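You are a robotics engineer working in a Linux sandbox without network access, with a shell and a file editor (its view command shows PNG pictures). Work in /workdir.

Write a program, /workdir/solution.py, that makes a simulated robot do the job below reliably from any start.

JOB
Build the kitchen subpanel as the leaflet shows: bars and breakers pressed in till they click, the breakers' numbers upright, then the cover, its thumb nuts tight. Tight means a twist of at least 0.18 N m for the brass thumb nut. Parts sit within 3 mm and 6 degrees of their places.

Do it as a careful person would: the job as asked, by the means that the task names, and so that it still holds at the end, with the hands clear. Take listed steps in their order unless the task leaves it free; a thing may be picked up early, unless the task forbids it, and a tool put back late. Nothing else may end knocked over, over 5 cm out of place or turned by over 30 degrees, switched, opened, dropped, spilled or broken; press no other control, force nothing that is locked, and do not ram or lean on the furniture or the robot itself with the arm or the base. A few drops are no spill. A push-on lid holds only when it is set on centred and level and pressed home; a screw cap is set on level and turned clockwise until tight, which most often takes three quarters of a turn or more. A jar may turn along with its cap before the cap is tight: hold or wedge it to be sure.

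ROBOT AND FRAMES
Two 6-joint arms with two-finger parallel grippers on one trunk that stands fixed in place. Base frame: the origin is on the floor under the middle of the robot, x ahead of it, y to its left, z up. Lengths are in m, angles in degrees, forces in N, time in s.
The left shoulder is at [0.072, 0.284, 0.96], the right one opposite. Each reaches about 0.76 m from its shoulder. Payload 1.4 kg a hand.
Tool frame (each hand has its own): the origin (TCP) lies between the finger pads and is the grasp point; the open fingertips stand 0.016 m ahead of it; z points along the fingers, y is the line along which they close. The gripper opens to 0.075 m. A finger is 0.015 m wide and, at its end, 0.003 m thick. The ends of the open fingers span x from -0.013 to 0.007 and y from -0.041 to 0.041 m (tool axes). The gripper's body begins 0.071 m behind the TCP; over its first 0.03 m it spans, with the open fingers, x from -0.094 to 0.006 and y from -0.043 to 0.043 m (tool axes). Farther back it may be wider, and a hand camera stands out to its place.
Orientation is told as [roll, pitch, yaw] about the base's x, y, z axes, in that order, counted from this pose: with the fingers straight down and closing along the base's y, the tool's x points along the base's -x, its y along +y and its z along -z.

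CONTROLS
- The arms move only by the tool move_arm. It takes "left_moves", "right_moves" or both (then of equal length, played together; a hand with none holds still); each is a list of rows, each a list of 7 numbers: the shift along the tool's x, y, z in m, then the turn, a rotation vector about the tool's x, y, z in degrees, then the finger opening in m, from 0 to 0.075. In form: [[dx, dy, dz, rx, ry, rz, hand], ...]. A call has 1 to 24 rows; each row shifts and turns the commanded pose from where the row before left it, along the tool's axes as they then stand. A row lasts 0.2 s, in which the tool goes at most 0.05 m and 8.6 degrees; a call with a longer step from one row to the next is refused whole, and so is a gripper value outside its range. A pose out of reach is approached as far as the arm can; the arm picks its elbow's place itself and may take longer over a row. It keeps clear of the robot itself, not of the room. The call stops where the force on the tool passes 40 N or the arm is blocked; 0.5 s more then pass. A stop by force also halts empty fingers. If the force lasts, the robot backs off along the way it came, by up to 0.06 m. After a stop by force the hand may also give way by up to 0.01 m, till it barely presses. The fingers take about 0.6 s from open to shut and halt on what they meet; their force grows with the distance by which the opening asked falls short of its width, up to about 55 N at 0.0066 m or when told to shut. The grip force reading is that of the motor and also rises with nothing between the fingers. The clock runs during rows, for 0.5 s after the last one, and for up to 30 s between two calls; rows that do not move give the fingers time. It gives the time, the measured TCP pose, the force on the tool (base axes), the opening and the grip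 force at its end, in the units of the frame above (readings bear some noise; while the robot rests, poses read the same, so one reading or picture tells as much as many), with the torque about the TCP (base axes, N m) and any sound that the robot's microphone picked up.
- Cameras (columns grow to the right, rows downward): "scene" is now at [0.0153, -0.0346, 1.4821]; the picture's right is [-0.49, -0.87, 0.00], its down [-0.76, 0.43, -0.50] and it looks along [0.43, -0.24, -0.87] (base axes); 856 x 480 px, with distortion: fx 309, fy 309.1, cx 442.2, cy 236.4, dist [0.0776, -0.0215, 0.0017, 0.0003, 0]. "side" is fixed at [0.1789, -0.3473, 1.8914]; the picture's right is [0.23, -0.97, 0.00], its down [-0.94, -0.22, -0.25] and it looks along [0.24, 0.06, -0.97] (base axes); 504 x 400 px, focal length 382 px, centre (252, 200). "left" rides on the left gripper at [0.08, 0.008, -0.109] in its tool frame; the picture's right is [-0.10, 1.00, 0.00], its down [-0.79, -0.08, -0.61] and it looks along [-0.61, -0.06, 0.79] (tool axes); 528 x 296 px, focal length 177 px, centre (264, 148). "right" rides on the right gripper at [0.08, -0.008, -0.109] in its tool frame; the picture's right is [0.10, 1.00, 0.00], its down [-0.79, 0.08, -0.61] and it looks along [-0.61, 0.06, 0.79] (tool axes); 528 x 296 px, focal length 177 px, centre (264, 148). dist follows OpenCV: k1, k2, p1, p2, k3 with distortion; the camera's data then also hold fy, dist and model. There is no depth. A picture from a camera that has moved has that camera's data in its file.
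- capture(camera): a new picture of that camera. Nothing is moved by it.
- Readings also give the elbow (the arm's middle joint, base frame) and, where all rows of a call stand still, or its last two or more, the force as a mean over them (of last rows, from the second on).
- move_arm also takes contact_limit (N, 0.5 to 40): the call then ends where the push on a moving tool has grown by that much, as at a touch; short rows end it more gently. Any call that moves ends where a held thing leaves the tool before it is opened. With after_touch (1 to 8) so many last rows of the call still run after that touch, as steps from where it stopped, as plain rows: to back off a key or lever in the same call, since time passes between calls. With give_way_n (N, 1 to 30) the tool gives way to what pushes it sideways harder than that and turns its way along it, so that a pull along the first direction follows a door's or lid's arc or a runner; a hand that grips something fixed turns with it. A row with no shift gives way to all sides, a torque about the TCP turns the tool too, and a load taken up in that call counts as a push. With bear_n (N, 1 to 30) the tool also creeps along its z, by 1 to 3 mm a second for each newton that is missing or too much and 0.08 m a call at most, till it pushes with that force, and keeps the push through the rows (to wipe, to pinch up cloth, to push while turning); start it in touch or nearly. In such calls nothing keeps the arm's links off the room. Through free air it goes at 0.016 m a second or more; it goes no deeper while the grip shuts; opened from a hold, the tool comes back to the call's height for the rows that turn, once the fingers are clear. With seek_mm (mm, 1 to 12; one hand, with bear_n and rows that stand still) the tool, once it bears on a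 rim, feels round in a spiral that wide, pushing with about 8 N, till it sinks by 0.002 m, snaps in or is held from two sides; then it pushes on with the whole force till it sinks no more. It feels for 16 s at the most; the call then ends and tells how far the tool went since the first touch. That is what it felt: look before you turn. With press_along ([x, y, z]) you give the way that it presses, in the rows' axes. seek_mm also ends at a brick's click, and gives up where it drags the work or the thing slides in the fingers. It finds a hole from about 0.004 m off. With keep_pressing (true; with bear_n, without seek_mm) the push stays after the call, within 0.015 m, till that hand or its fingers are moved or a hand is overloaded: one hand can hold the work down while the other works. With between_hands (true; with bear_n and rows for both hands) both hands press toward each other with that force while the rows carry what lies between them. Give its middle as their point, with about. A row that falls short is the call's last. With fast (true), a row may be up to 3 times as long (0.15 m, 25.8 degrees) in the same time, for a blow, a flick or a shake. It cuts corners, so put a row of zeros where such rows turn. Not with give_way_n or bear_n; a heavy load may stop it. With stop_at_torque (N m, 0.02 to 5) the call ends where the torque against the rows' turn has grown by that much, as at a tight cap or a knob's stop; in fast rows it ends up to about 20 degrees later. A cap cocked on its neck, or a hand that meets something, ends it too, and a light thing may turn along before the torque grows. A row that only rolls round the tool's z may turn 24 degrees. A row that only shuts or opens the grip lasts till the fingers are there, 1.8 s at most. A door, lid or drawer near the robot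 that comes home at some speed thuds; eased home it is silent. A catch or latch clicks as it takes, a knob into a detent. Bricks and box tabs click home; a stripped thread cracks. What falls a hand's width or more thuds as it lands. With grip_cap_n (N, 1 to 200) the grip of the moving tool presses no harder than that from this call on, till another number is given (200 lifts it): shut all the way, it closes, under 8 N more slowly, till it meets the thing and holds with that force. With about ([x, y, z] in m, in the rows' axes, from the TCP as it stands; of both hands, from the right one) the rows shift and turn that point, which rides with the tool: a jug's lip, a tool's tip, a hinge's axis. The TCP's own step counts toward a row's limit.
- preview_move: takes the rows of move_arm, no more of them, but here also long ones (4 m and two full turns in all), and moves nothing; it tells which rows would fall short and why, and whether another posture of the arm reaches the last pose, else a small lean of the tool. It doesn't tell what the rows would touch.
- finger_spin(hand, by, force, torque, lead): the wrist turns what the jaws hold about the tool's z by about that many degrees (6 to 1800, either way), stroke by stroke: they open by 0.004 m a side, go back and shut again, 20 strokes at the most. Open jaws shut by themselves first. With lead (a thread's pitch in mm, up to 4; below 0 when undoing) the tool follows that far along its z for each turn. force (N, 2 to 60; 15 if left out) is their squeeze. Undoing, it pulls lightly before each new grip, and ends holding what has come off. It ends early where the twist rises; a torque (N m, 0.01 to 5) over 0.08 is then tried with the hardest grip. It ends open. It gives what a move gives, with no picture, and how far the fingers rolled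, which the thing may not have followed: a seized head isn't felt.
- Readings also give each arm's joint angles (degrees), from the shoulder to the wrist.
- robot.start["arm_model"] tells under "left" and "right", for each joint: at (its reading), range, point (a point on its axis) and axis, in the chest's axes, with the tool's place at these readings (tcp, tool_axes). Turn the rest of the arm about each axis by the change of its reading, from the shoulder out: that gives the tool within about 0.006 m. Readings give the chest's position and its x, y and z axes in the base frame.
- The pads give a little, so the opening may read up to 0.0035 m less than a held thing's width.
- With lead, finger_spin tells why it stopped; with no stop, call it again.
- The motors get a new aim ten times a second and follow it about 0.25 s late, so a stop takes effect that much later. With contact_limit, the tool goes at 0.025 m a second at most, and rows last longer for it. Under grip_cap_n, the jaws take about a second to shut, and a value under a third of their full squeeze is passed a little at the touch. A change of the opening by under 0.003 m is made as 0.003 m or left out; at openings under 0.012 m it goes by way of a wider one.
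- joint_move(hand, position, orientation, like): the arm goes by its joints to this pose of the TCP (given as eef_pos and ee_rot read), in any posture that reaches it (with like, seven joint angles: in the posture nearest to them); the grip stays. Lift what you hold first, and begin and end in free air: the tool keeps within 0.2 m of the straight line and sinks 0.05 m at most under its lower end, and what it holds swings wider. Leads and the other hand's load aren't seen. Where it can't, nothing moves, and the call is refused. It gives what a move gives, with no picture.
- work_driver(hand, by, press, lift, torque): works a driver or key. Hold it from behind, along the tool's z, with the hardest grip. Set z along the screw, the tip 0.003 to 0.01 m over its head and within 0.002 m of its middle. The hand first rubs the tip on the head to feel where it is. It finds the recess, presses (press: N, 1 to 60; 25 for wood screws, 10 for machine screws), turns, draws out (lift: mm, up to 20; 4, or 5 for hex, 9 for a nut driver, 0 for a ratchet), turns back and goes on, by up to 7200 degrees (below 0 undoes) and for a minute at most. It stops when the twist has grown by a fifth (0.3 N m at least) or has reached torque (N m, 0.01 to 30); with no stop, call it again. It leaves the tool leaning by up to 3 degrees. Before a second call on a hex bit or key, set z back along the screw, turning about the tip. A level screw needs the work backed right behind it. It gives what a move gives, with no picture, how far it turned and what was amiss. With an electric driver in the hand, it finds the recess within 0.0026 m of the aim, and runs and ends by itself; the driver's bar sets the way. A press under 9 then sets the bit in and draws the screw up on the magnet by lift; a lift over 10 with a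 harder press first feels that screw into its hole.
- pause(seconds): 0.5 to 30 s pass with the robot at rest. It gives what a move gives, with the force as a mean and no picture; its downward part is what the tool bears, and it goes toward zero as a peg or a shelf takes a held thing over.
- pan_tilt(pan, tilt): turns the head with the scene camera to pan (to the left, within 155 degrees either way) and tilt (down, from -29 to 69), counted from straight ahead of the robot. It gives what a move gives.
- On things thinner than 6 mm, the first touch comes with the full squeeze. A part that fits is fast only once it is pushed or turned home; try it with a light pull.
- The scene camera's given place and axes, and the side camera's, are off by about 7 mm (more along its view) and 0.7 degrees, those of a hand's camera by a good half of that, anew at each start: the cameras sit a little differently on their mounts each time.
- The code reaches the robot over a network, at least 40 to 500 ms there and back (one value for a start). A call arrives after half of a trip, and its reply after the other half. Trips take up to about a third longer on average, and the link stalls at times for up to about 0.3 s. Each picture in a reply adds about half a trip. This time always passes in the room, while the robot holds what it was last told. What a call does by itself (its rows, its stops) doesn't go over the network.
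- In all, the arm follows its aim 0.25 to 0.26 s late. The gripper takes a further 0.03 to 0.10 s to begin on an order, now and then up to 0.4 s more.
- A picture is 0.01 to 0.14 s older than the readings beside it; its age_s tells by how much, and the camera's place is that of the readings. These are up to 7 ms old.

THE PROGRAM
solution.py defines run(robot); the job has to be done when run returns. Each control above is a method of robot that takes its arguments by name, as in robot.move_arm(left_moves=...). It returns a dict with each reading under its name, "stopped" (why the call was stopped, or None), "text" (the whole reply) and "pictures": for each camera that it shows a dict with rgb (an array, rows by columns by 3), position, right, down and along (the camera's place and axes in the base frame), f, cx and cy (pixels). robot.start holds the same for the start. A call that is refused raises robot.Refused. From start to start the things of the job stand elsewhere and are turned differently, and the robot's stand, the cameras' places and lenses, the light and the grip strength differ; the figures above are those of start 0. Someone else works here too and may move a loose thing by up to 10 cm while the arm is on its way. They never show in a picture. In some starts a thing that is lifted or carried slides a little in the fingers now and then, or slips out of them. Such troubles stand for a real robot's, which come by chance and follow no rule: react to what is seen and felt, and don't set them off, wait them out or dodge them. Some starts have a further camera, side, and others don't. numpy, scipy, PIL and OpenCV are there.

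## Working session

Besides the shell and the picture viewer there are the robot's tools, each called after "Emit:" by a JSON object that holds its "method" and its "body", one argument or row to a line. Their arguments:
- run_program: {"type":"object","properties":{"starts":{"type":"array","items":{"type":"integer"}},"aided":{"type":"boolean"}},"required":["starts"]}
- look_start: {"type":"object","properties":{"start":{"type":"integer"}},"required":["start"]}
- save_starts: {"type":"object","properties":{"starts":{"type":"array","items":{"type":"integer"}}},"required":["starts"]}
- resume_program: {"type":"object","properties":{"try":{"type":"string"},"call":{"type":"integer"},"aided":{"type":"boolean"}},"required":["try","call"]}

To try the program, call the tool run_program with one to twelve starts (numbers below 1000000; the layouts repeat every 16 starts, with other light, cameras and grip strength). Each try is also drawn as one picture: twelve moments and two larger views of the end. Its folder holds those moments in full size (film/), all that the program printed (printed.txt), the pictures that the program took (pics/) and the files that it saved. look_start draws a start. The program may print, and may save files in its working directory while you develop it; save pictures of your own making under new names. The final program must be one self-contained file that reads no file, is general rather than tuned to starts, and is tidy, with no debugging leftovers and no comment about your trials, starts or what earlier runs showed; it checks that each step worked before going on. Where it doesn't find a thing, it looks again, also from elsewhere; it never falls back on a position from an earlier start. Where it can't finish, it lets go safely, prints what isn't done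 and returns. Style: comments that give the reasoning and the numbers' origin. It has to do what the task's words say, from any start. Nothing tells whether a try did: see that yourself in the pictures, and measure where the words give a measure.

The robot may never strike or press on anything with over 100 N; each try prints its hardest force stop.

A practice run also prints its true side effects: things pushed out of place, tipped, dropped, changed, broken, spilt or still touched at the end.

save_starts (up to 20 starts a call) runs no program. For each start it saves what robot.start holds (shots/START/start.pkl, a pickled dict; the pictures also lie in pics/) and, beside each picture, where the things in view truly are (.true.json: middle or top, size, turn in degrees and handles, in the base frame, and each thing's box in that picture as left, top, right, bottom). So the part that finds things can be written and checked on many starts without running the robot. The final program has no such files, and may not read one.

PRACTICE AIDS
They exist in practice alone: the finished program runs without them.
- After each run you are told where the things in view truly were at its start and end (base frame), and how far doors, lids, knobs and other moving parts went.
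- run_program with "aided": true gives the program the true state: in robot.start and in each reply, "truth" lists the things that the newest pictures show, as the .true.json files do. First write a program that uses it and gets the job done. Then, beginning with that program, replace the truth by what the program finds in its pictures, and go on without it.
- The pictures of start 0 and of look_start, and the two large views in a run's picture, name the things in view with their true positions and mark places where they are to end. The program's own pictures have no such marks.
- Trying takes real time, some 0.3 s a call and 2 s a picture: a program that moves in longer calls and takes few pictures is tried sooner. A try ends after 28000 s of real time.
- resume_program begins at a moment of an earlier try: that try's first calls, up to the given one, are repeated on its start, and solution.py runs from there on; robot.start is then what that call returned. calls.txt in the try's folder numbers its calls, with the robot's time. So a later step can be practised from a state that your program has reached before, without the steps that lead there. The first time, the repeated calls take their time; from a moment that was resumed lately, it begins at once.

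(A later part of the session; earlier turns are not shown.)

```bash
cd /workdir; cat src/arm.py src/room.py
```

```text
from parts import *

# Joint 1 has this much slack between motor and link.
SLACK = rad([0.15, 0, 0, 0, 0, 0])
# The joints' stiffness (N m a radian), from pressing on the bench, and how far each may jump when it breaks loose.
STIFFNESS, JUMP = np.array([85, 80, 80, 11.5, 11.5, 11]), rad([0.08, 0.3, 0.3, 0.1, 0.1, 0.1])
SUBSETS = np.indices((2,) * 6).reshape(6, -1).T.astype(bool)


def friction(q):
    """How far friction holds each joint behind its command. That of joints 2 and 4 grows with the weight they bear."""
    fore, hand = q[1] + q[2], q[1] + q[2] + q[3]
    load = 0.98 * np.sin(q[1]) + 0.54 * np.cos(fore) + 0.13 * np.sin(fore) - 0.19 * np.sin(hand)
    return rad([0.16, 0.12 + 0.5 * abs(load), 0.38, 0.17 + 0.3 * abs(np.sin(hand)), 0.35, 0.3])


class Setback(Exception):
    """A step did not go as meant; what is held has to be put down, and the bench looked at anew."""


class Stopped(Setback):
    """The robot ended a move early."""


class Arm:
    """One arm: turns its readings into true poses, and true poses into rows of move_arm."""

    def __init__(self, robot, hand):
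        self.robot, self.hand, self.mount = robot, hand, mount(hand)
        # Unknown and learnt from pictures: six joint offsets and the shift of the arm's base.
        self.bias, self.doubt = np.zeros(9), np.diag(np.r_[rad([2.0] * 6), [0.015] * 3] ** 2)
        self.fix, self.play, self.clicks = np.eye(4), np.zeros(6), 0
        self.load = 0.0  # the opening at which the fingers hold something
        self.wound = np.zeros(6)  # what the command has been moved on by without the tool following
        self.read = self.aim = reading(robot.start, hand)
        self.take(robot.start)
        self.opening = min(self.width, 0.075)

    def take(self, reply):
        read = reading(reply, self.hand)
        self.play = np.clip(self.play + read - self.read, -SLACK, SLACK)
        self.read, self.reply, self.width = read, reply, reply[self.hand + "_gripper_width"]
        self.force = np.array(reply.get(self.hand + "_mean force", reply[self.hand + "_ft_force"]))

    def joints(self):
        return self.read - self.play + self.bias[:6]

    def place(self, joints):
        return self.fix @ pose(self.bias[6:]) @ forward(self.hand, joints)

    def tool(self):
        return self.place(self.joints())

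    def solve(self, T):
        return inverse(self.hand, inv(self.fix @ pose(self.bias[6:])) @ T)

    def picture(self):
        cam = Camera(self.robot, self.hand)
        cam.T = self.tool() @ self.mount
        hide_gripper(cam, self.mount, self.width)
        return cam

    def learn(self, eye, spread):
        """Kalman update of the bias from a camera pose that a picture of the box gave."""
        def expected(bias):
            return pose(bias[6:]) @ forward(self.hand, self.read - self.play + bias[:6]) @ self.mount

        def gap(A, B):
            return np.r_[(inv(A) @ B)[:3, 3], logm(A[:3, :3].T @ B[:3, :3])]

        T = expected(self.bias)
        J = np.array([gap(T, expected(self.bias + 1e-5 * e)) / 1e-5 for e in np.eye(9)]).T
        # What constant offsets don't explain: about 1 mm and 0.2 degrees.
        S = J @ self.doubt @ J.T + spread + np.diag(np.r_[[0.001] * 3, rad([0.2] * 3)] ** 2)
        K = self.doubt @ J.T @ np.linalg.inv(S)
        self.bias, self.doubt = self.bias + K @ gap(T, eye), self.doubt - K @ S @ K.T

    def believe(self, eye):
        """Takes a camera pose seen in a picture as the truth for the moves close by."""
        self.fix = eye @ inv(self.tool() @ self.mount) @ self.fix

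    def rows(self, joints, shift, turn):
        """How many rows of this shift (m) and turn (degrees) each step between the joint angles takes."""
        T = forward(self.hand, joints)
        D = inv(T[:-1]) @ T[1:]
        return np.maximum(np.linalg.norm(D[:, :3, 3], axis=1) / shift, np.linalg.norm(logm(D[:, :3, :3]), axis=1) / rad(turn))

    def follow(self, joints, speed=0.2, touch=False, bend=0.0, turning=37, **options):
        """Runs through true joint angles at this speed (m/s) and turning (degrees/s) at most.

        With touch, the way may end against something."""
        way = np.array([self.joints()] + list(joints))
        fine = np.concatenate([way[:1]] + [np.linspace(a, b, 25)[1:] for a, b in zip(way, way[1:])])
        rows = np.r_[0, np.cumsum(self.rows(fine, 0.2 * speed, 0.2 * turning) + 1e-9)]
        marks = np.linspace(0, rows[-1], int(rows[-1]) + 2)
        way = np.stack([np.interp(marks, rows, column) for column in fine.T], 1)
        # Each moving joint is led by its friction and slack; one that is to stay keeps its command, if that is in bounds.
        lead, aims, band = np.zeros(6), [self.aim], friction(self.read)
        for k in range(1, len(way)):
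            step = way[min(k + 1, len(way) - 1)] - way[k - 1]
            lead = np.where(np.abs(step) > rad(0.06), np.sign(step), lead)
            stay = self.read + np.clip(self.aim - self.read, -band, band) + way[k] - way[0]
            aims.append(bend + np.where(lead == 0, stay, way[k] - self.bias[:6] + lead * (friction(way[k]) + SLACK)))
        self.drive(aims, lead, touch, **options)
        self.wound = np.zeros(6)

    def drive(self, aims, lead, touch=False, **options):
        """Runs the aims, and then works out where the command stands: it drifts by about 0.3 mm per root of mm moved."""
        before = self.read
        self.command(aims, **options)
        band, moved = friction(self.read), self.read - before
        # In free air each joint is inside its friction band, and one that has moved as it was led is near the edge.
        lag = np.clip(aims[-1] - self.read, -band, band)
        lag += 0.6 * (moved * lead > rad(0.12)) * (lead * band - lag)
        self.aim = aims[-1] if touch else self.read + lag
        self.wound = self.wound + aims[-1] - self.aim

    def command(self, aims, shift=0.048, **options):
        """Sends joint aims as rows, split to stay within this shift and within what move_arm takes (0.05 m, 8.6 degrees)."""
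        pieces = self.rows(np.array(aims), shift, 8.3).astype(int) + 1
        T = forward(self.hand, np.concatenate([aims[:1]] + [np.linspace(a, b, n + 1)[1:] for a, b, n in zip(aims, aims[1:], pieces)]))
        self.send([[*D[:3, 3], *np.degrees(logm(D[:3, :3])), self.opening] for D in inv(T[:-1]) @ T[1:]], **options)

    def send(self, moves, **options):
        for k in range(0, len(moves), 24):
            self.take(self.robot.move_arm(**{self.hand + "_moves": np.array(moves[k:k + 24], float).tolist()}, **options))
            self.clicks += "snap" in str(self.reply.get("heard"))
            stop = self.reply["stopped"] or next((key for key in self.reply if "out of reach" in key), None)
            if stop:
                self.aim = self.read
                raise Stopped(stop)
            if self.width < self.load - 0.004:
                raise Setback("the fingers lost their hold")

    def line(self, *poses, speed=0.1, touch=False, bend=0.0):
        """Moves the tool along straight lines through true poses."""
        steps, start = [], self.tool()
        for T in poses:
            shift, turn = T[:3, 3] - start[:3, 3], logm(start[:3, :3].T @ T[:3, :3])
            n = int(max(np.linalg.norm(shift) / 0.01, np.linalg.norm(turn) / rad(4))) + 1
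            steps += [pose(start[:3, 3] + shift * k / n, start[:3, :3] @ expm(turn * k / n)) for k in range(1, n + 1)]
            start = T
        self.follow(self.solve(np.array(steps))[0], speed, touch, bend)

    def nudge(self, J, want):
        """One short move by want, to which the joints add J per radian. Returns what it was expected to bring.

        Turning a joint round takes its command through the friction band, and that way adds drift. So of all subsets
        of the joints the one with the least expected miss moves."""
        band, shifts, best = friction(self.read), jacobian(self.hand, self.read)[:3], (np.inf,)
        for subset in SUBSETS[1:]:
            A = J * subset
            step = np.linalg.solve(A.T @ A + 1e-4 * np.eye(6), A.T @ want)
            lead = np.sign(step) * subset
            extra = subset * (lead * (band + SLACK) - self.play - self.aim + self.read)
            cost = ((J @ step - want) ** 2).sum() + 2e-4 * min(np.linalg.norm(shifts @ (step + extra)), 0.02)
            cost += ((0.2 * J * extra) ** 2 + (A * JUMP) ** 2).sum()
            if cost < best[0]:
                best = cost, step, extra, lead
        self.drive(np.linspace(self.aim, self.aim + best[1] + best[2], 3), best[3])
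        return J @ best[1]

    def settle(self, T, within, about, height=0.25, turn=0.04, tries=4):
        """Short moves till a point of the tool is where it would be at T. Returns the miss that is left.

        Joint 2 has by far the most friction, so a miss along its arc counts only by the factor height, a turn by turn."""
        J, weights = jacobian(self.hand, self.joints(), about), np.diag([1, 1, height, turn, turn, turn])
        weights[:2, 2] = -J[:2, 1] / J[2, 1]
        if tries and np.linalg.norm(weights @ offset(self.tool(), T, about)) > 0.008:
            self.line(T)
        miss = weights @ offset(self.tool(), T, about)
        for _ in range(tries):
            if np.linalg.norm(miss) < within:
                break
            before, expected = miss, self.nudge(weights @ J, miss)
            miss = weights @ offset(self.tool(), T, about)
            if (before - miss) @ expected > 0.35 * expected @ expected:
                self.wound = np.zeros(6)
            elif (np.abs(self.wound) > 2 * friction(self.read) + rad(0.3)).any():
                # More than friction holds the arm back: it touches something.
                self.aim = self.aim + self.wound
                self.relax()
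                break
        return np.linalg.norm(miss)

    def over(self, T, height, about):
        """The pose from which joint 2 alone lowers a point of the tool by this height to where it is at T."""
        joints = self.solve(T)[0]
        joints[1] += height / jacobian(self.hand, joints, about)[2, 1]
        return self.place(joints)

    def bend(self, force, about):
        """How far the command has to lie beyond the joints for a point of the tool to bear with this force."""
        return np.asarray(force, float) @ jacobian(self.hand, self.joints(), about)[:3] / STIFFNESS

    def lower(self, T, about):
        """Sinks by joint 2 alone till a point of the tool is as low as at T, or bears on something. Returns the readings due.

        It isn't known how much of its friction band the command has yet to cross, so no step is longer than the way left."""
        lever, band, arm_moves = jacobian(self.hand, self.joints(), about)[2, 1], friction(self.read)[1], False
        for _ in range(5):
            left, aim = offset(self.tool(), T, about)[2] / lever, self.aim.copy()
            if left < rad(0.1):
                break
            aim[1] += left
            self.command([self.aim, aim, aim], 0.006)
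            share = 1 - offset(self.tool(), T, about)[2] / lever / left
            stuck, arm_moves = arm_moves and share < 0.4, arm_moves or share * left > rad(0.15)
            if arm_moves:
                aim[1] = self.read[1] + band if share > 0.6 else max(aim[1], self.read[1] + band)
            self.aim = aim
            if stuck or aim[1] > self.read[1] + 3 * band:
                break
        return self.read + np.eye(6)[1] * offset(self.tool(), T, about)[2] / lever

    def push(self, forces, about, joints, speed=0.05):
        """Sets the command off from these joint readings so that a point of the tool bears with each of the forces in turn."""
        aims = list(joints + self.bend(np.atleast_2d(forces), about) + friction(joints) * np.eye(6)[1])
        self.command([self.aim] + aims + aims[-1:] * 2, 0.2 * speed)
        self.aim = aims[-1]

    def relax(self):
        """Takes the command back to where the tool is, so that it doesn't spring when it comes free."""
        band = friction(self.read) / 2
        self.drive([self.aim, self.read + np.clip(self.aim - self.read, -band, band)], np.zeros(6), True)
        self.wound = np.zeros(6)

    def grip(self, opening, **options):
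        self.opening, self.load = float(np.clip(opening, 0, 0.075)), 0.0
        self.send([[0] * 6 + [self.opening]], **options)
from arm import *

BENCH = 0.73
# What stands round the box on the bench, as keep-out volumes in the box's frame: the shelf with its leaflets and posts,
# the bottle, the tap, the cartons.
FURNISHINGS = [block("bench", (200, 450), 950, (88, 450)), block("bench", (200, 250), (-265, -220), (0, 90)),
               block("bench", (200, 250), (355, 400), (0, 90)), block("bench", (-80, -40), (-520, -480), (0, 74)),
               block("bench", (-100, 20), (-700, -580), (0, 20)), block("bench", (-70, 160), (-670, -610), (0, 175)),
               block("bench", (-170, 85), (465, 530), (0, 28))]
BENCH_FRONT = -0.245
# The robot's own platform and mast, in the base frame.
TRUNK = [block("bench", (-200, 165), 430, (0, 950)), block("bench", (-100, 50), 50, (950, 1600))]
BOX_SOLID = frame("steel", 100, 150, (0, RIM), 3) + [block("steel", 80, 135, (0, 27.5))] + [
    b for x, y in STUDS for b in (block("steel", (x - 15, x + 15), (y - 15, y + 15), (RIM - 2, RIM)), disc("tin", x, y, 3, (RIM, STUD_TIP)))]


def gripper_balls():
    """Balls that fill the shut gripper: x, y, z, radius (tool frame), and the share of the opening by which each moves."""
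    balls = []
    for z in np.array([14.6, 11, 7, 1, -7, -16, -27, -40, -53]) / 1000:
        x1, thick = (np.interp(-z, -FINGER[:, 0], FINGER[:, k]) for k in (2, 3))
        # What a finger touches things with is its convex hull, whose back edge runs straight from tip to root.
        x0, r = np.interp(-z, (-0.016, 0.052), (-0.006, -0.092)), thick / 2
        for side in (-1, 1):
            xs = np.linspace(x0 + 1.4 * r, x1 - r, int((x1 - x0 - thick) / max(0.009, 1.7 * r)) + 2)
            balls += [(x, side * r, z, r, side / 2) for x in xs]
            balls += [(x0 + 0.004, side * y, z, 0.0025, side / 2) for y in (0.0025, thick - 0.0025) if r > 0.004]
    # The body, its motor, the wrist and the camera on its stick, each with 3 mm to spare: they are placed less exactly.
    balls += [(x, y, -0.086, 0.019, 0) for x in (-0.079, -0.056, -0.032, -0.009) for y in (-0.028, 0, 0.028)]
    balls += [(x, y, z, 0.007, 0) for x in (-0.091, 0.003) for y in (-0.041, 0.041) for z in (-0.074, -0.098)]
    balls += [(-CRANK, 0, -0.125, 0.04, 0), (-CRANK, 0, -HAND, 0.043, 0), (0.08, 0, -0.112, 0.025, 0),
              (0.048, 0, -0.12, 0.018, 0), (0.015, 0, -0.12, 0.018, 0)]
    return np.array(balls)


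GRIPPER = gripper_balls()


def hand_balls(opening):
    """The gripper's balls (x, y, z, radius) at this opening, or at each of several."""
    return GRIPPER[:, :4] + np.multiply.outer(opening, GRIPPER[:, 4:] * (0, 1, 0, 0))


def hand_gap(T, opening, solids):
    """The least gap between the gripper and the solids, for each of the tool poses."""
    return clearance(apply(T, hand_balls(opening)[..., :3]), GRIPPER[:, 3], solids)


def up(T, height):
    return pose((0, 0, height)) @ T


def back(T, distance):
    return T @ pose((0, 0, -distance))


def lattice(low, high, step):
    """Points that fill a block, its faces included, at most a step apart."""
    return np.stack(np.meshgrid(*[np.linspace(a, b, int((b - a) / step) + 2) for a, b in zip(low, high)]), -1).reshape(-1, 3)


def clearance(P, radii, solids, most=0.03):
    """Per row of P (rows, balls, 3): the least gap between its balls and the solids, given as (blocks, pose)."""
    flat, r = P.reshape(-1, 3).astype(np.float32), np.tile(radii.astype(np.float32), len(P))
    gap = np.full(len(flat), most, np.float32)
    x, y, z = (np.ascontiguousarray(flat[:, k]) for k in range(3))
    sole, wide = z - r - most, radii.max() + most
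    for blocks, T in solids:
        lo, hi = np.array([b[0] for b in blocks]), np.array([b[1] for b in blocks])
        mid, half = apply(T, (lo.min(0) + hi.max(0)) / 2), np.abs(T[:3, :3]) @ (hi.max(0) - lo.min(0)) / 2
        near = np.nonzero((sole < mid[2] + half[2]) & (np.abs(y - np.float32(mid[1])) < half[1] + wide))[0]
        near = near[np.abs(x[near] - mid[0]) < half[0] + r[near] + most]
        if len(near):
            Q = apply(inv(T), flat[near]).T.astype(np.float32)
            least = gap[near] + r[near]
            for a, b in zip(lo.astype(np.float32), hi.astype(np.float32)):
                d = np.maximum(a[:, None] - Q, Q - b[:, None])
                least = np.minimum(least, np.sqrt((np.maximum(d, 0) ** 2).sum(0)) + np.minimum(d.max(0), 0))
            gap[near] = least - r[near]
    return gap.reshape(P.shape[:2]).min(1)


def link_balls(arm, joints):
    """Centres of balls of 0.04 m round the forearm and the wrist's first link."""
    frames = chain(arm.hand, joints)
    elbow, knuckle, wrist = (frames[k][..., :3, 3] + arm.bias[6:] for k in (2, 3, 4))
    return np.stack([elbow, (elbow + knuckle) / 2, (elbow + 3 * knuckle) / 4, knuckle, (knuckle + wrist) / 2], -2)


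def strain(joints, spare, care=1.0):
    """A cost for postures near a joint's end or at full stretch; infinite where the arm can't work with that much care."""
    margin = np.minimum(joints - LOW, HIGH - joints).min(-1)
    cost = np.maximum(1 - margin / rad(15), 0) ** 2 + 2 * np.maximum(1 - spare / 0.045, 0) ** 2 + 8 * np.maximum(1 - spare / 0.016, 0) ** 2
    return np.where((margin > care * rad(4)) & (spare > care * 0.005) & (np.abs(joints[..., 0]) < rad(80)), cost, np.inf)


def route(arm, goal, solids, balls):
    """Joint waypoints to the goal that keep the balls (tool frame) and the links clear, or None."""
    def survey_way(way):
        """Along joint angles: the gaps, and how far the balls have gone."""
        P = apply(arm.place(way), balls[:, :3])
        gap = np.minimum(clearance(P, balls[:, 3], solids), clearance(link_balls(arm, way), np.full(5, 0.04), solids))
        return gap, np.r_[0, np.cumsum(np.linalg.norm(np.diff(P, axis=0), axis=2).max(1))]

    def toll(gap, wanted, least):
        """25 mm of room are wanted, since the arm trails its command; near its ends a way may be as tight as they are."""
        return 200 * np.maximum(np.minimum(wanted, 0.025) - gap, 0) + 2000 * np.maximum(min(least, 0.008) - 0.001 - gap, 0)

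    def exits(q):
        """Straight ways out from a posture, each with its least cost: up, towards the arm's base, and back along the fingers."""
        T, inward, lengths = arm.place(q), -np.array([np.cos(q[0]), np.sin(q[0]), 0]), np.arange(0, 0.26, 0.0125)
        found = [(0.0, 0.0, [q])]
        for way in (np.array([0, 0, 1]), inward + (0, 0, 1), inward + (0, 0, 0.2), -T[:3, 2]):
            poses = pose(np.outer(lengths, way / np.linalg.norm(way))) @ T
            # The way is drawn in where it is beyond the reach, and the hand tilts where the wrist ends.
            for _ in range(3):
                poses = pose(np.outer(np.maximum(np.minimum(0.02, lengths / 4) - arm.solve(poses)[1], 0), inward)) @ poses
            joints = np.clip(arm.solve(poses)[0], np.minimum(LOW + rad(4), q), np.maximum(HIGH - rad(4), q))
            gap, gone = survey_way(joints)
            tolls = np.maximum.accumulate(toll(gap, gap[0] + 0.2 * gone, gap[0]))
            found += [(5 * gone[k] + tolls[k], 5 * gone[k], list(joints[:k + 1:2])) for k in (2, 4, 6, 10, 14, 20)]
        return found

    outs, ins, best = exits(arm.joints()), exits(goal), (np.inf, None)
    pairs = [(max(a[0] + b[1], a[1] + b[0]), a[1] + b[1], a[2] + b[2][::-1]) for a in outs for b in ins]
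    for least, length, marks in sorted(pairs, key=lambda pair: pair[0])[:200]:
        if least >= best[0] - 0.1:
            break
        gap, gone = survey_way(np.concatenate([np.linspace(p, q, int(np.abs(q - p).max() / 0.03) + 2) for p, q in zip(marks, marks[1:])]))
        cost = length + toll(gap, np.minimum(gap[0] + 0.2 * gone, gap[-1] + 0.2 * (gone[-1] - gone)), min(gap[0], gap[-1])).max()
        if cost < best[0] and gap.min() > min(gap[0], gap[-1], 0) - 0.003:
            best = cost, marks[1:]
    return best[1]
```

```bash
cd /workdir; cat src/plan.py src/cell.py
```

```text
from search import *


def lookout(T):
    """Where the tool waits before it goes to the grasp T: its camera high enough to see the thing's foot from 30 degrees up."""
    height = np.clip(BENCH + 0.095 - T[..., 2, 3] - T[..., 2, :3] @ (EYE - (0, 0, 0.03)), 0.025, 0.085)
    return pose(np.multiply.outer(height, (0, 0, 1))) @ back(T, 0.03)


def squint(tools, solids):
    """A cost for a poor view while a part is fitted: from under 45 degrees up, errors along the line of sight hardly show."""
    rise = np.arcsin(tools[:, 2, :3] @ (EYE - PAD) / np.linalg.norm(EYE - PAD))
    return (np.maximum(rad(45) - rise, 0) / rad(12)) ** 2 + 12 * blind(up(tools, 0.01), up(tools, 0.01), solids[1:])


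def blind(views, tools, solids):
    """Whether something stands between the camera, with the tool at each of the views, and the pads' place at the tool poses."""
    sight = np.linspace(apply(views, EYE[None])[:, 0], apply(tools, PAD[None])[:, 0], 24, axis=1)[:, 1:-2]
    return clearance(sight, np.full(sight.shape[1], 0.003), solids, 0.001) < 0


def crowding(gap):
    """A cost for little room: none from 5 mm on, and no go under 1 mm, the arm's usual error."""
    return np.where(gap > 0.001, 3 * np.maximum(1 - gap / 0.005, 0) ** 2, np.inf)


def room_at(kind, poses, solids):
    """The gap between the solids and a part at each of these poses, all of one way to rest."""
    points = kind.footprint(kind.rest(poses[0]))
    return clearance(apply(poses, points), np.zeros(len(points)), solids[1:])


def stops_for(cell, thing, without=(), avoid=()):
    """Poses on the bench in which a thing may be put down, well apart and near enough to an arm, and a toll for each.

    avoid: points, each with the distance to keep from it."""
    kind, solids = thing.kind, cell.solids(thing, *without)
    grid = lattice((BENCH_FRONT + 0.05, -0.56, 0.012), (0.1, 0.44, 0.012), 0.012)[::2]
    P = apply(cell.box, grid)
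    hulls = [([(np.min([b[0] for b in blocks], 0), np.max([b[1] for b in blocks], 0))], T) for blocks, T in solids[1:]]
    room = clearance(P[:, None], np.zeros(1), hulls, 0.2) - np.sort(kind.size)[1] / 2
    reach = np.min([np.linalg.norm(P[:, :2] - base[:2], axis=1) for base in BASE.values()], 0)
    score = np.where((room > 0.004) & (reach < 0.56), np.minimum(room, 0.07) - 0.02 * np.abs(grid[:, 1]), -np.inf)
    for point, radius in avoid:
        score[np.linalg.norm(P - point, axis=1) < radius] = -np.inf
    spots = foremost(pose(P * (1, 1, 0) + (0, 0, BENCH)), score, 18, 0.06).reshape(-1, 1, 4, 4)
    stops = [(spots @ pose(R=rot(2, rad(np.arange(0, 360, 30)))) @ T).reshape(-1, 4, 4) for T in kind.rests]
    gaps = np.concatenate([room_at(kind, poses, solids) if len(poses) else [] for poses in stops])
    tolls = 0.6 * (1 - gaps / 0.03) + np.repeat(kind.fees, len(stops[0]))
    return np.concatenate(stops)[gaps > 0.007], tolls[gaps > 0.007]


def tightness(arms, tools, widths, solids):
    """For each arm, the cost of the little room that it has at these grasps and on its way from them."""
    openings = np.minimum(widths + 0.008, 0.075)
    gap = np.minimum(hand_gap(tools, openings, solids[1:]), hand_gap(lookout(tools), openings, solids) - 0.004)
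    gap = np.minimum(gap, hand_gap(tools, openings, solids[:1]) + 0.002)
    return [crowding(np.minimum(gap, clearance(link_balls(arm, arm.solve(tools)[0]), np.full(5, 0.04), solids)))
            + 0.2 * strain(*arm.solve(lookout(tools))) + 3 * blind(lookout(tools), tools, solids[1:]) for arm in arms]


def plan(cell, thing, goals, fees, entry=None, without=()):
    """The cheapest way to bring a thing to one of the goal poses, with stops on the bench to take it anew.

    Returns the cost and the steps, each (arm, grasp number, pose to take it at, pose to leave it at)."""
    kind, solids = thing.kind, cell.solids(thing, *without)
    stops, tolls = stops_for(cell, thing, without)
    starts = thing.T @ kind.turns
    poses, first, last = np.concatenate([starts, stops, goals]), len(starts), len(starts) + len(stops)
    usable = kind.clear[kind.rest(poses)]
    usable[:first] = True
    if entry is not None:
        usable[last:] = kind.final
    cost, (p, g) = np.full((2,) + usable.shape, np.inf, np.float32), np.nonzero(usable)
    for a, arm in enumerate(cell.arms):
        tools = poses[p] @ kind.tools[g]
        cost[a, p, g] = strain(*arm.solve(tools)) + (kind.risks + thing.mishaps)[g] / 2 + 0.3 * (1 + tools[:, 2, 2])
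        if entry is not None:
            fit = p >= last
            cost[a, p[fit], g[fit]] += strain(*arm.solve(entry @ tools[fit]), 0.5) / 2

    def check(p):
        """Adds what takes long to work out, and so is worked out only for poses that a plan wants."""
        g = np.nonzero(np.isfinite(cost[:, p]).any(0))[0]
        if len(g):
            tools = poses[p] @ kind.tools[g]
            cost[:, p, g] += tightness(cell.arms, tools, kind.widths[g], solids)
            if entry is not None and p >= last:
                cost[:, p, g] += squint(tools, solids)

    checked = set()
    while True:
        # What it costs from each pose on, by going back from the goals; each pick costs 1.5.
        togo = [np.r_[np.full(last, np.inf), fees].astype(np.float32)]
        for _ in range(4):
            held = (cost + togo[-1][:, None]).min(1, keepdims=True)
            togo.append(np.r_[((cost + held).min((0, 2)) + 1.5)[:last] + np.r_[np.zeros(first), tolls], fees].astype(np.float32))
        p, steps = togo[-1][:first].argmin(), []
        total, wanted = togo[-1][p], {p}
        if not np.isfinite(total):
            return total, None
        while p < last:
            ahead = cost + togo[-2 - len(steps)][:, None]
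            a, g = np.unravel_index((cost[:, p] + ahead.min(1)).argmin(), cost[:, p].shape)
            order = np.argsort(ahead[a, :, g])[:6]
            steps.append((cell.arms[a], g, poses[p], poses[order[0]]))
            p = order[0]
            wanted |= {p} if p in checked else set(order)
        if wanted <= checked:
            return total, steps
        for p in (wanted | set(range(first)) | set(range(last, len(poses))[:24])) - checked:
            check(p)
            checked.add(p)


def drag_hand(cell, points, solids):
    """The cost, the arm, the poses of its shut gripper and the point of that which best follow these points on top of a thing."""
    yaws, leans, rolls = rad(np.mgrid[-45:46:15, 0:71:7, -110:111:22].reshape(3, -1))
    options = []
    for arm in cell.arms:
        R = rot(2, np.arctan2(*(points.mean(0) - BASE[arm.hand])[1::-1]) + yaws) @ rot(1, -leans) @ rot(2, rolls) @ DOWN
        low = FINGERS[((R @ FINGERS[:, :3].T)[:, 2] - FINGERS[:, 3]).argmin(1)]
        tips = low[:, :3] - low[:, 3:4] * R[:, 2]
        tools = pose(points[:, None] - (R @ tips[..., None])[..., 0], R)
        cost = strain(*arm.solve(tools)).max(0) + strain(*arm.solve(lookout(tools[0]))) / 4 + leans / 2 + 200 * np.maximum(0.014 - tips[:, 2], 0)
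        for some in np.array_split(np.argsort(cost)[:min(np.isfinite(cost).sum(), 240)], 6):
            if len(some):
                costs = cost[some] + crowding(hand_gap(up(tools[:, some], 0.005).reshape(-1, 4, 4), 0.0, solids).reshape(-1, len(some)).min(0))
                k = some[costs.argmin()]
                options.append((costs.min(), arm, tools[:, k], tips[k]))
                if costs.min() <= cost[some[-1]]:
                    break
    return min(options, key=lambda option: option[0], default=(np.inf,))


def pulls(kind, T, solids):
    """What straight pulls with a fingertip on top can do to a part that rests at T: (pose after, start, end) for each.

    The part follows the finger like a trailer. How fast it swings round was measured on a breaker."""
    rest = kind.rests[kind.rest(T)]
    half, middle = np.abs(rest[:3, :3]) @ kind.size / 2, apply(rest, kind.middle)
    flat, starts = np.array([(0, 0, 0), (1, 0, 0), (-1, 0, 0), (0, 1, 0), (0, -1, 0)]) * 0.0055, []
    lo, hi = np.sort(apply(rest, [b[:2] for b in kind.blocks]), 1).transpose(1, 0, 2)
    for spot in (middle + half * 0.7 * np.mgrid[-1:2, -1:2, 0:1].reshape(3, -1).T) * (1, 1, 0):
        tops = [(hi[:, 2] * ((lo <= p) & (p <= hi))[:, :2].all(1)).max() for p in spot + flat]
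        if np.ptp(tops) < 0.001 < tops[0]:
            starts.append(apply(T @ inv(rest), spot + (0, 0, tops[0])))
    angles = rad(np.arange(0, 360, 30))
    steps = np.tile(0.015 * np.c_[np.cos(angles), np.sin(angles), 0 * angles], (len(starts), 1))
    starts = np.repeat(np.reshape(starts, (-1, 3)), len(angles), 0)
    poses, ends, found = np.tile(T, (len(starts), 1, 1)), starts, []
    least = min(room_at(kind, T[None], solids)[0] - 0.0005, 0.005)
    for k in range(12):
        if len(poses):
            lever = (ends - apply(poses, kind.centre[None])[:, 0]) * (1, 1, 0)
            turn = np.cross(lever, steps)[:, 2] / (1.2 * half[:2] @ half[:2] + (lever ** 2).sum(1))
            poses, ends = pose(ends + steps, rot(2, turn)) @ pose(-ends) @ poses, ends + steps
            free = (room_at(kind, poses, solids) > least) & (apply(inv(solids[0][1]), ends)[:, 0] > BENCH_FRONT + 0.05)
            poses, starts, ends, steps = poses[free], starts[free], ends[free], steps[free]
            # A pull of one step would be lost in the arm's give.
            found += zip(poses, starts, ends) if k else []
    return found


def effort(cell, thing, T, solids):
    """The cost of the easiest grasp on a thing that rests at T."""
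    kind = thing.kind
    g = kind.clear[kind.rest(T)]
    tools = (T @ kind.turns[::len(kind.turns) // 8 + 1, None] @ kind.tools[g]).reshape(-1, 4, 4)
    widths, risks = (np.resize(v[g], len(tools)) for v in (kind.widths, kind.risks + thing.mishaps))
    costs = np.array([strain(*arm.solve(tools)) + risks for arm in cell.arms])
    some = np.nonzero(costs.min(0) < 4)[0]
    return (costs[:, some] + tightness(cell.arms, tools[some], widths[some], solids)).min() if len(some) else np.inf


def plan_pull(cell, thing, without=()):
    """The cost of up to three pulls that bring a thing to where it is easy to take, and the first of them."""
    kind, solids, rng = thing.kind, cell.solids(thing, *without), np.random.default_rng(int(cell.arm.reply["t"]))

    def hand_cost(T, start, end):
        return drag_hand(cell, np.linspace(start, end, 3), solids)[0]

    parents, seen = [(0.0, thing.T, None)], set()
    for _ in range(3):
        children = []
        for cost, T, first in parents:
            children += [(cost + 1 + 6 * np.linalg.norm(pull[2] - pull[1]), first or pull, pull) for pull in pulls(kind, T, solids)]
        fresh, best = [], (np.inf, None)
        for cost, first, pull in sorted(children, key=lambda child: child[0]):
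            key = tuple((pull[0][:2] / (0.4, 0.4, 0.4, 0.02)).round().ravel())
            if key not in seen and cost < best[0] - 0.5 and len(fresh) < 500:
                seen.add(key), fresh.append((cost, first, pull))
                # The swing is uncertain by some ten degrees.
                middle = apply(pull[0], kind.middle)
                for turn in (0, -0.2, 0.2):
                    if cost < best[0]:
                        cost += effort(cell, thing, pose(middle, rot(2, turn)) @ pose(-middle) @ pull[0], solids) / 2
                if cost < best[0]:
                    best = min(best, (cost + hand_cost(*pull) / 2, first), key=lambda option: option[0])
        if best[1] is not None:
            return best
        parents = [(cost + hand_cost(*pull) / 2, pull[0], first) for cost, first, pull in (fresh[k] for k in rng.permutation(len(fresh))[:16])]
        parents = [parent for parent in parents if np.isfinite(parent[0])]
    return np.inf, None


def seat(x, y, z):
    return pose(np.array([x, y, z]) / 1000)


def blade(k):
    return seat(0, (4.5 - k) * PITCH, TRAY_FLOOR)


# The leaflet's steps 2 to 8: each part and its seat in the box's frame. Blades count from the left.
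LEAFLET = ([("ground bar", seat(*POCKETS[0][:2], POCKET_FLOOR))] + [("neutral bar", seat(x, y, POCKET_FLOOR)) for x, y, _ in POCKETS[1:]]
           + [("green breaker", blade(3.5))] + [("red breaker", blade(k)) for k in (0, 5, 6)]
           + [("blue breaker", blade(k)) for k in (1, 7, 9)] + [("white breaker", blade(k)) for k in (2, 8)]
           + [("cover", seat(0, 0, RIM))] + [("thumb nut", seat(x, y, RIM + 2)) for x, y in STUDS])


# A nut drops down its stud till it is six turns of 1 mm from the cover.
THREAD, TURNS = 0.0056, 6


def neighbours(cell, S, width):
    """The sides (1 left, -1 right) on which a breaker of this width has a fitted one next to its seat."""
    offsets = [(inv(S) @ t.T)[1, 3] for t in cell.things if t.home and "breaker" in t.name]
    return [np.sign(y) for y in offsets if abs(y) < width / 2 + 0.03]


def rolled(S, side, depth, roll, gap=0.0):
    """A breaker rolled towards one side: its low edge so deep under that neighbour's top, its face so far from it."""
    edge = pose((0, side * 0.0123, 0))
    return S @ pose((0, side * (0.0008 - gap - depth * np.tan(rad(roll))), NOSE / 1000 - depth)) @ edge @ pose(R=rot(0, -side * rad(roll))) @ inv(edge)


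def goals_for(cell, name, S):
    """The poses in which a part may be let go over its seat S, a fee for each, and the move back to where it comes from."""
    kind = KINDS[name]
    if "bar" in name:
        # Beyond the upright hand's reach a bar goes in tilted on its near edge; under 31 degrees it falls onto its foot.
        tilts, edge = np.arange(0, 25, 4), pose((-0.007, 0, 0))
        poses = S @ pose(np.outer(tilts > 0, (-0.001, 0, 0))) @ edge @ pose(R=rot(1, -rad(tilts))) @ inv(edge)
        return (poses[:, None] @ kind.turns).reshape(-1, 4, 4), np.repeat((tilts / 12) ** 2, 2), pose((0, 0, 0.012))
    if "breaker" in name:
        sides, goal = neighbours(cell, S, kind.size[1]), up(S, 0.014)
        return goal[None], np.zeros(1), (rolled(S, sides[0], -0.012, 7) if len(sides) == 2 else up(S, 0.05)) @ inv(goal)
    return up(S, 0.002 if name == "cover" else THREAD) @ kind.turns, np.zeros(len(kind.turns)), pose((0, 0, 0.025))
from colours import *
from devlog import *  #dev


class Thing:
    """A part: its pose T (None: not known), and whether it is fitted."""

    def __init__(self, name, T=None):
        self.name, self.T, self.home = name, T, False
        self.lead = 0.0  # by how much the pictures so far favour this way to lie over the next best
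        self.strayed, self.pulled = False, 0  # whether it has been lost, and how often it has been dragged
        self.mishaps = 0.0  # per grasp: how much went wrong with it or one like it

    kind = property(lambda self: KINDS[self.name])
    shape = property(lambda self: self.kind.shape)
    middle = property(lambda self: apply(self.T, self.kind.middle))
    resting = property(lambda self: self.kind.resting(self.T))

    def blame(self, g, amount):
        """Makes grasp number g dearer, and those within some 30 degrees and 2 cm of it."""
        tools = self.kind.tools[:, :3] / (1, 1, 1, 0.03)
        self.mishaps = self.mishaps + amount * np.exp(-2 * ((tools - tools[g]) ** 2).sum((1, 2)))


def planar(T, shift, turn, tip=0.0):
    """Prior spread (columns of a twist in T's axes) of a thing that rests on a level face."""
    R = T[:3, :3].T
    return np.block([[R * (shift, shift, tip * 0.03), np.zeros((3, 3))], [np.zeros((3, 3)), R * (tip, tip, turn)]])


def diagonal(*roots):
    return scipy.linalg.block_diag(*roots)


def loose(shift, turn):
    return np.diag([shift] * 3 + [rad(turn)] * 3)


class Cell:
    """The robot, what is known of the bench, and the moves and looks that all steps are made of."""

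    def __init__(self, robot):
        self.robot, self.box, self.things, self.bench_colours = robot, None, [], {}
        self.arms = [Arm(robot, "left"), Arm(robot, "right")]
        # The thing in a hand, and the tool's pose in that thing's frame: as last seen, and as it was gripped.
        self.held = self.grasp = self.anchor = None
        self.down, self.slid = None, False  # the way its weight pulled when it was lifted (tool axes), and whether it followed
        self.arm, self.origin = self.arms[0], None  # the arm that moved last, and where it took the thing
        self.phantoms = []  # where a closer look showed that a thing is not

    foot = property(lambda self: inv(self.grasp)[:3, 3])
    clicks = property(lambda self: sum(arm.clicks for arm in self.arms))

    def solids(self, *without):
        top = [block("bench", (1000 * BENCH_FRONT, 250), 950, (-50, 0))]
        return [(top, self.box), (BOX_SOLID, self.box), (TRUNK, np.eye(4))] + [([b], self.box) for b in FURNISHINGS] + [
            (t.kind.blocks, t.T) for t in self.things if t.T is not None and t is not self.held and t not in without]

    def balls(self, arm):
        balls = hand_balls(arm.width)
        if self.held and arm.load:
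            load = apply(inv(self.grasp), lattice(self.held.shape.low, self.held.shape.high, 0.025))
            balls = np.r_[balls, np.c_[load, np.zeros(len(load))]]
        return balls

    def park(self, arm):
        goal = rad([65 if arm.hand == "left" else -65, -10, 10, -8, 0, 0])
        if np.abs(arm.joints() - goal).max() > rad(10):
            if self.box is None:
                arm.follow([np.r_[arm.joints()[0], goal[1:]], goal])
            else:
                self.travel(arm, goal)

    def travel(self, arm, goal):
        """Goes to these joint angles, with the other arm out of the way."""
        if abs(goal[0] - rad(65 if arm.hand == "left" else -65)) > 1e-9:
            self.park(self.arms[1 - self.arms.index(arm)])
        self.arm, arm.fix = arm, np.eye(4)
        way = route(arm, goal, self.solids(), self.balls(arm))
        if way is None:
            raise Setback("no clear way for the arm")
        arm.follow(way)

    def viewpoint(self, arm, target, eye, roll=None, room=0.029):
        """Joint angles that bring the camera near the eye point, with the target above the fingers in its picture."""
        rng = np.random.default_rng(0)
        eyes = eye + rng.normal(size=(6000, 3)) * rng.uniform(0, 0.12, (6000, 1))
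        sight = target - eyes
        sight /= np.linalg.norm(sight, axis=1, keepdims=True)
        right = np.cross(rng.normal(size=sight.shape), sight)
        right /= np.linalg.norm(right, axis=1, keepdims=True)
        T = pose(eyes, np.stack([right, np.cross(sight, right), sight], -1) @ rot(0, rad(-21))) @ inv(arm.mount)
        joints, spare = arm.solve(T)
        cost = np.linalg.norm(eyes - eye, axis=1) + 0.03 * strain(joints, spare) + 0.01 * np.abs(joints[:, 4])
        cost += 0.01 * np.abs(joints[:, 5]) if roll is None else 0.05 * np.abs(joints[:, 5] - roll)
        order = np.argsort(cost)[:min(300, np.isfinite(cost).sum())]
        balls = self.balls(arm)
        clear = order[clearance(apply(T[order], balls[:, :3]), balls[:, 3], self.solids() + self.unseen()) > room]
        return joints[clear[0]] if len(clear) else None

    def unseen(self):
        """Till all things are found, the whole bench counts as covered to the height of the tallest."""
        known = self.things and all(t.T is not None for t in self.things)
        return [] if known else [([block("bench", 250, 950, (0, 105))], self.box)]

    def scene(self, cam=None, arm=None):
        """All placed things as (shape, pose), the box first, and the Things that go with them."""
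        if self.held and arm:
            self.held.T = cam.T @ inv(arm.mount) @ inv(self.grasp)
        placed = [t for t in self.things if t.T is not None and (arm or t is not self.held)]
        return [(BOX, self.box)] + [(t.shape, t.T) for t in placed], [None] + placed

    def locate(self, arm, cam, shift=0.003, turn=0.5):
        """Corrects the camera's pose by the box and what is fixed in it, if enough of that shows."""
        shapes, things = self.scene(cam, arm)
        guess = cam.T
        fit = Fit(cam, shapes, [k for k, t in enumerate(things) if t is None or t.home], [], loose(shift, turn), BENCH)
        self.last_locate = (fit.count, max(fit.share[0], fit.borne), fit.x * 1e3, fit.share[0], fit.borne)  #dev
        if fit.count < 150 or max(fit.share[0], fit.borne) < 0.4:
            cam.T = guess
            return None
        arm.learn(cam.T, fit.spread)
        arm.believe(cam.T)
        return fit

    def calibrate(self, arm):
        """Four views of the box from different postures give the camera's mount and the joints' offsets."""
        side, views = 1 if arm.hand == "left" else -1, []
        for dx, dy, height, roll in ((-0.15, 0.1, 0.32, 0), (-0.05, 0.15, 0.27, 70), (-0.2, 0, 0.24, -60), (0, 0.05, 0.29, 0)):
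            joints = self.viewpoint(arm, apply(self.box, (0, 0, 0.03)), apply(self.box, (dx, side * dy, height)), side * rad(roll))
            if joints is not None:
                self.travel(arm, joints)
                views.append((arm.picture(), arm.read, arm.play))
        arm.mount = true_mount(arm.hand, [v[0] for v in views], arm.width)
        for k, (cam, arm.read, arm.play) in enumerate(views):
            arm.fix = np.eye(4)
            cam.T = arm.tool() @ arm.mount
            hide_gripper(cam, arm.mount, arm.width)
            self.locate(arm, cam, *((0.015, 2.5) if k == 0 else (0.007, 1.2)))
        return [v[0] for v in views]

    def refit(self, arm, cam, thing, shift=0.004, turn=4, tip=0.0):
        """Refines the pose of a resting thing in a picture. Returns the share of its edges that were found."""
        shapes, things = self.scene(cam, arm)
        k = things.index(thing)
        fit = Fit(cam, shapes, [k], [k], diagonal(np.zeros((6, 0)), planar(thing.T, shift, rad(turn), rad(tip))), BENCH)
        thing.T = fit.things[k][1]
        return fit
```

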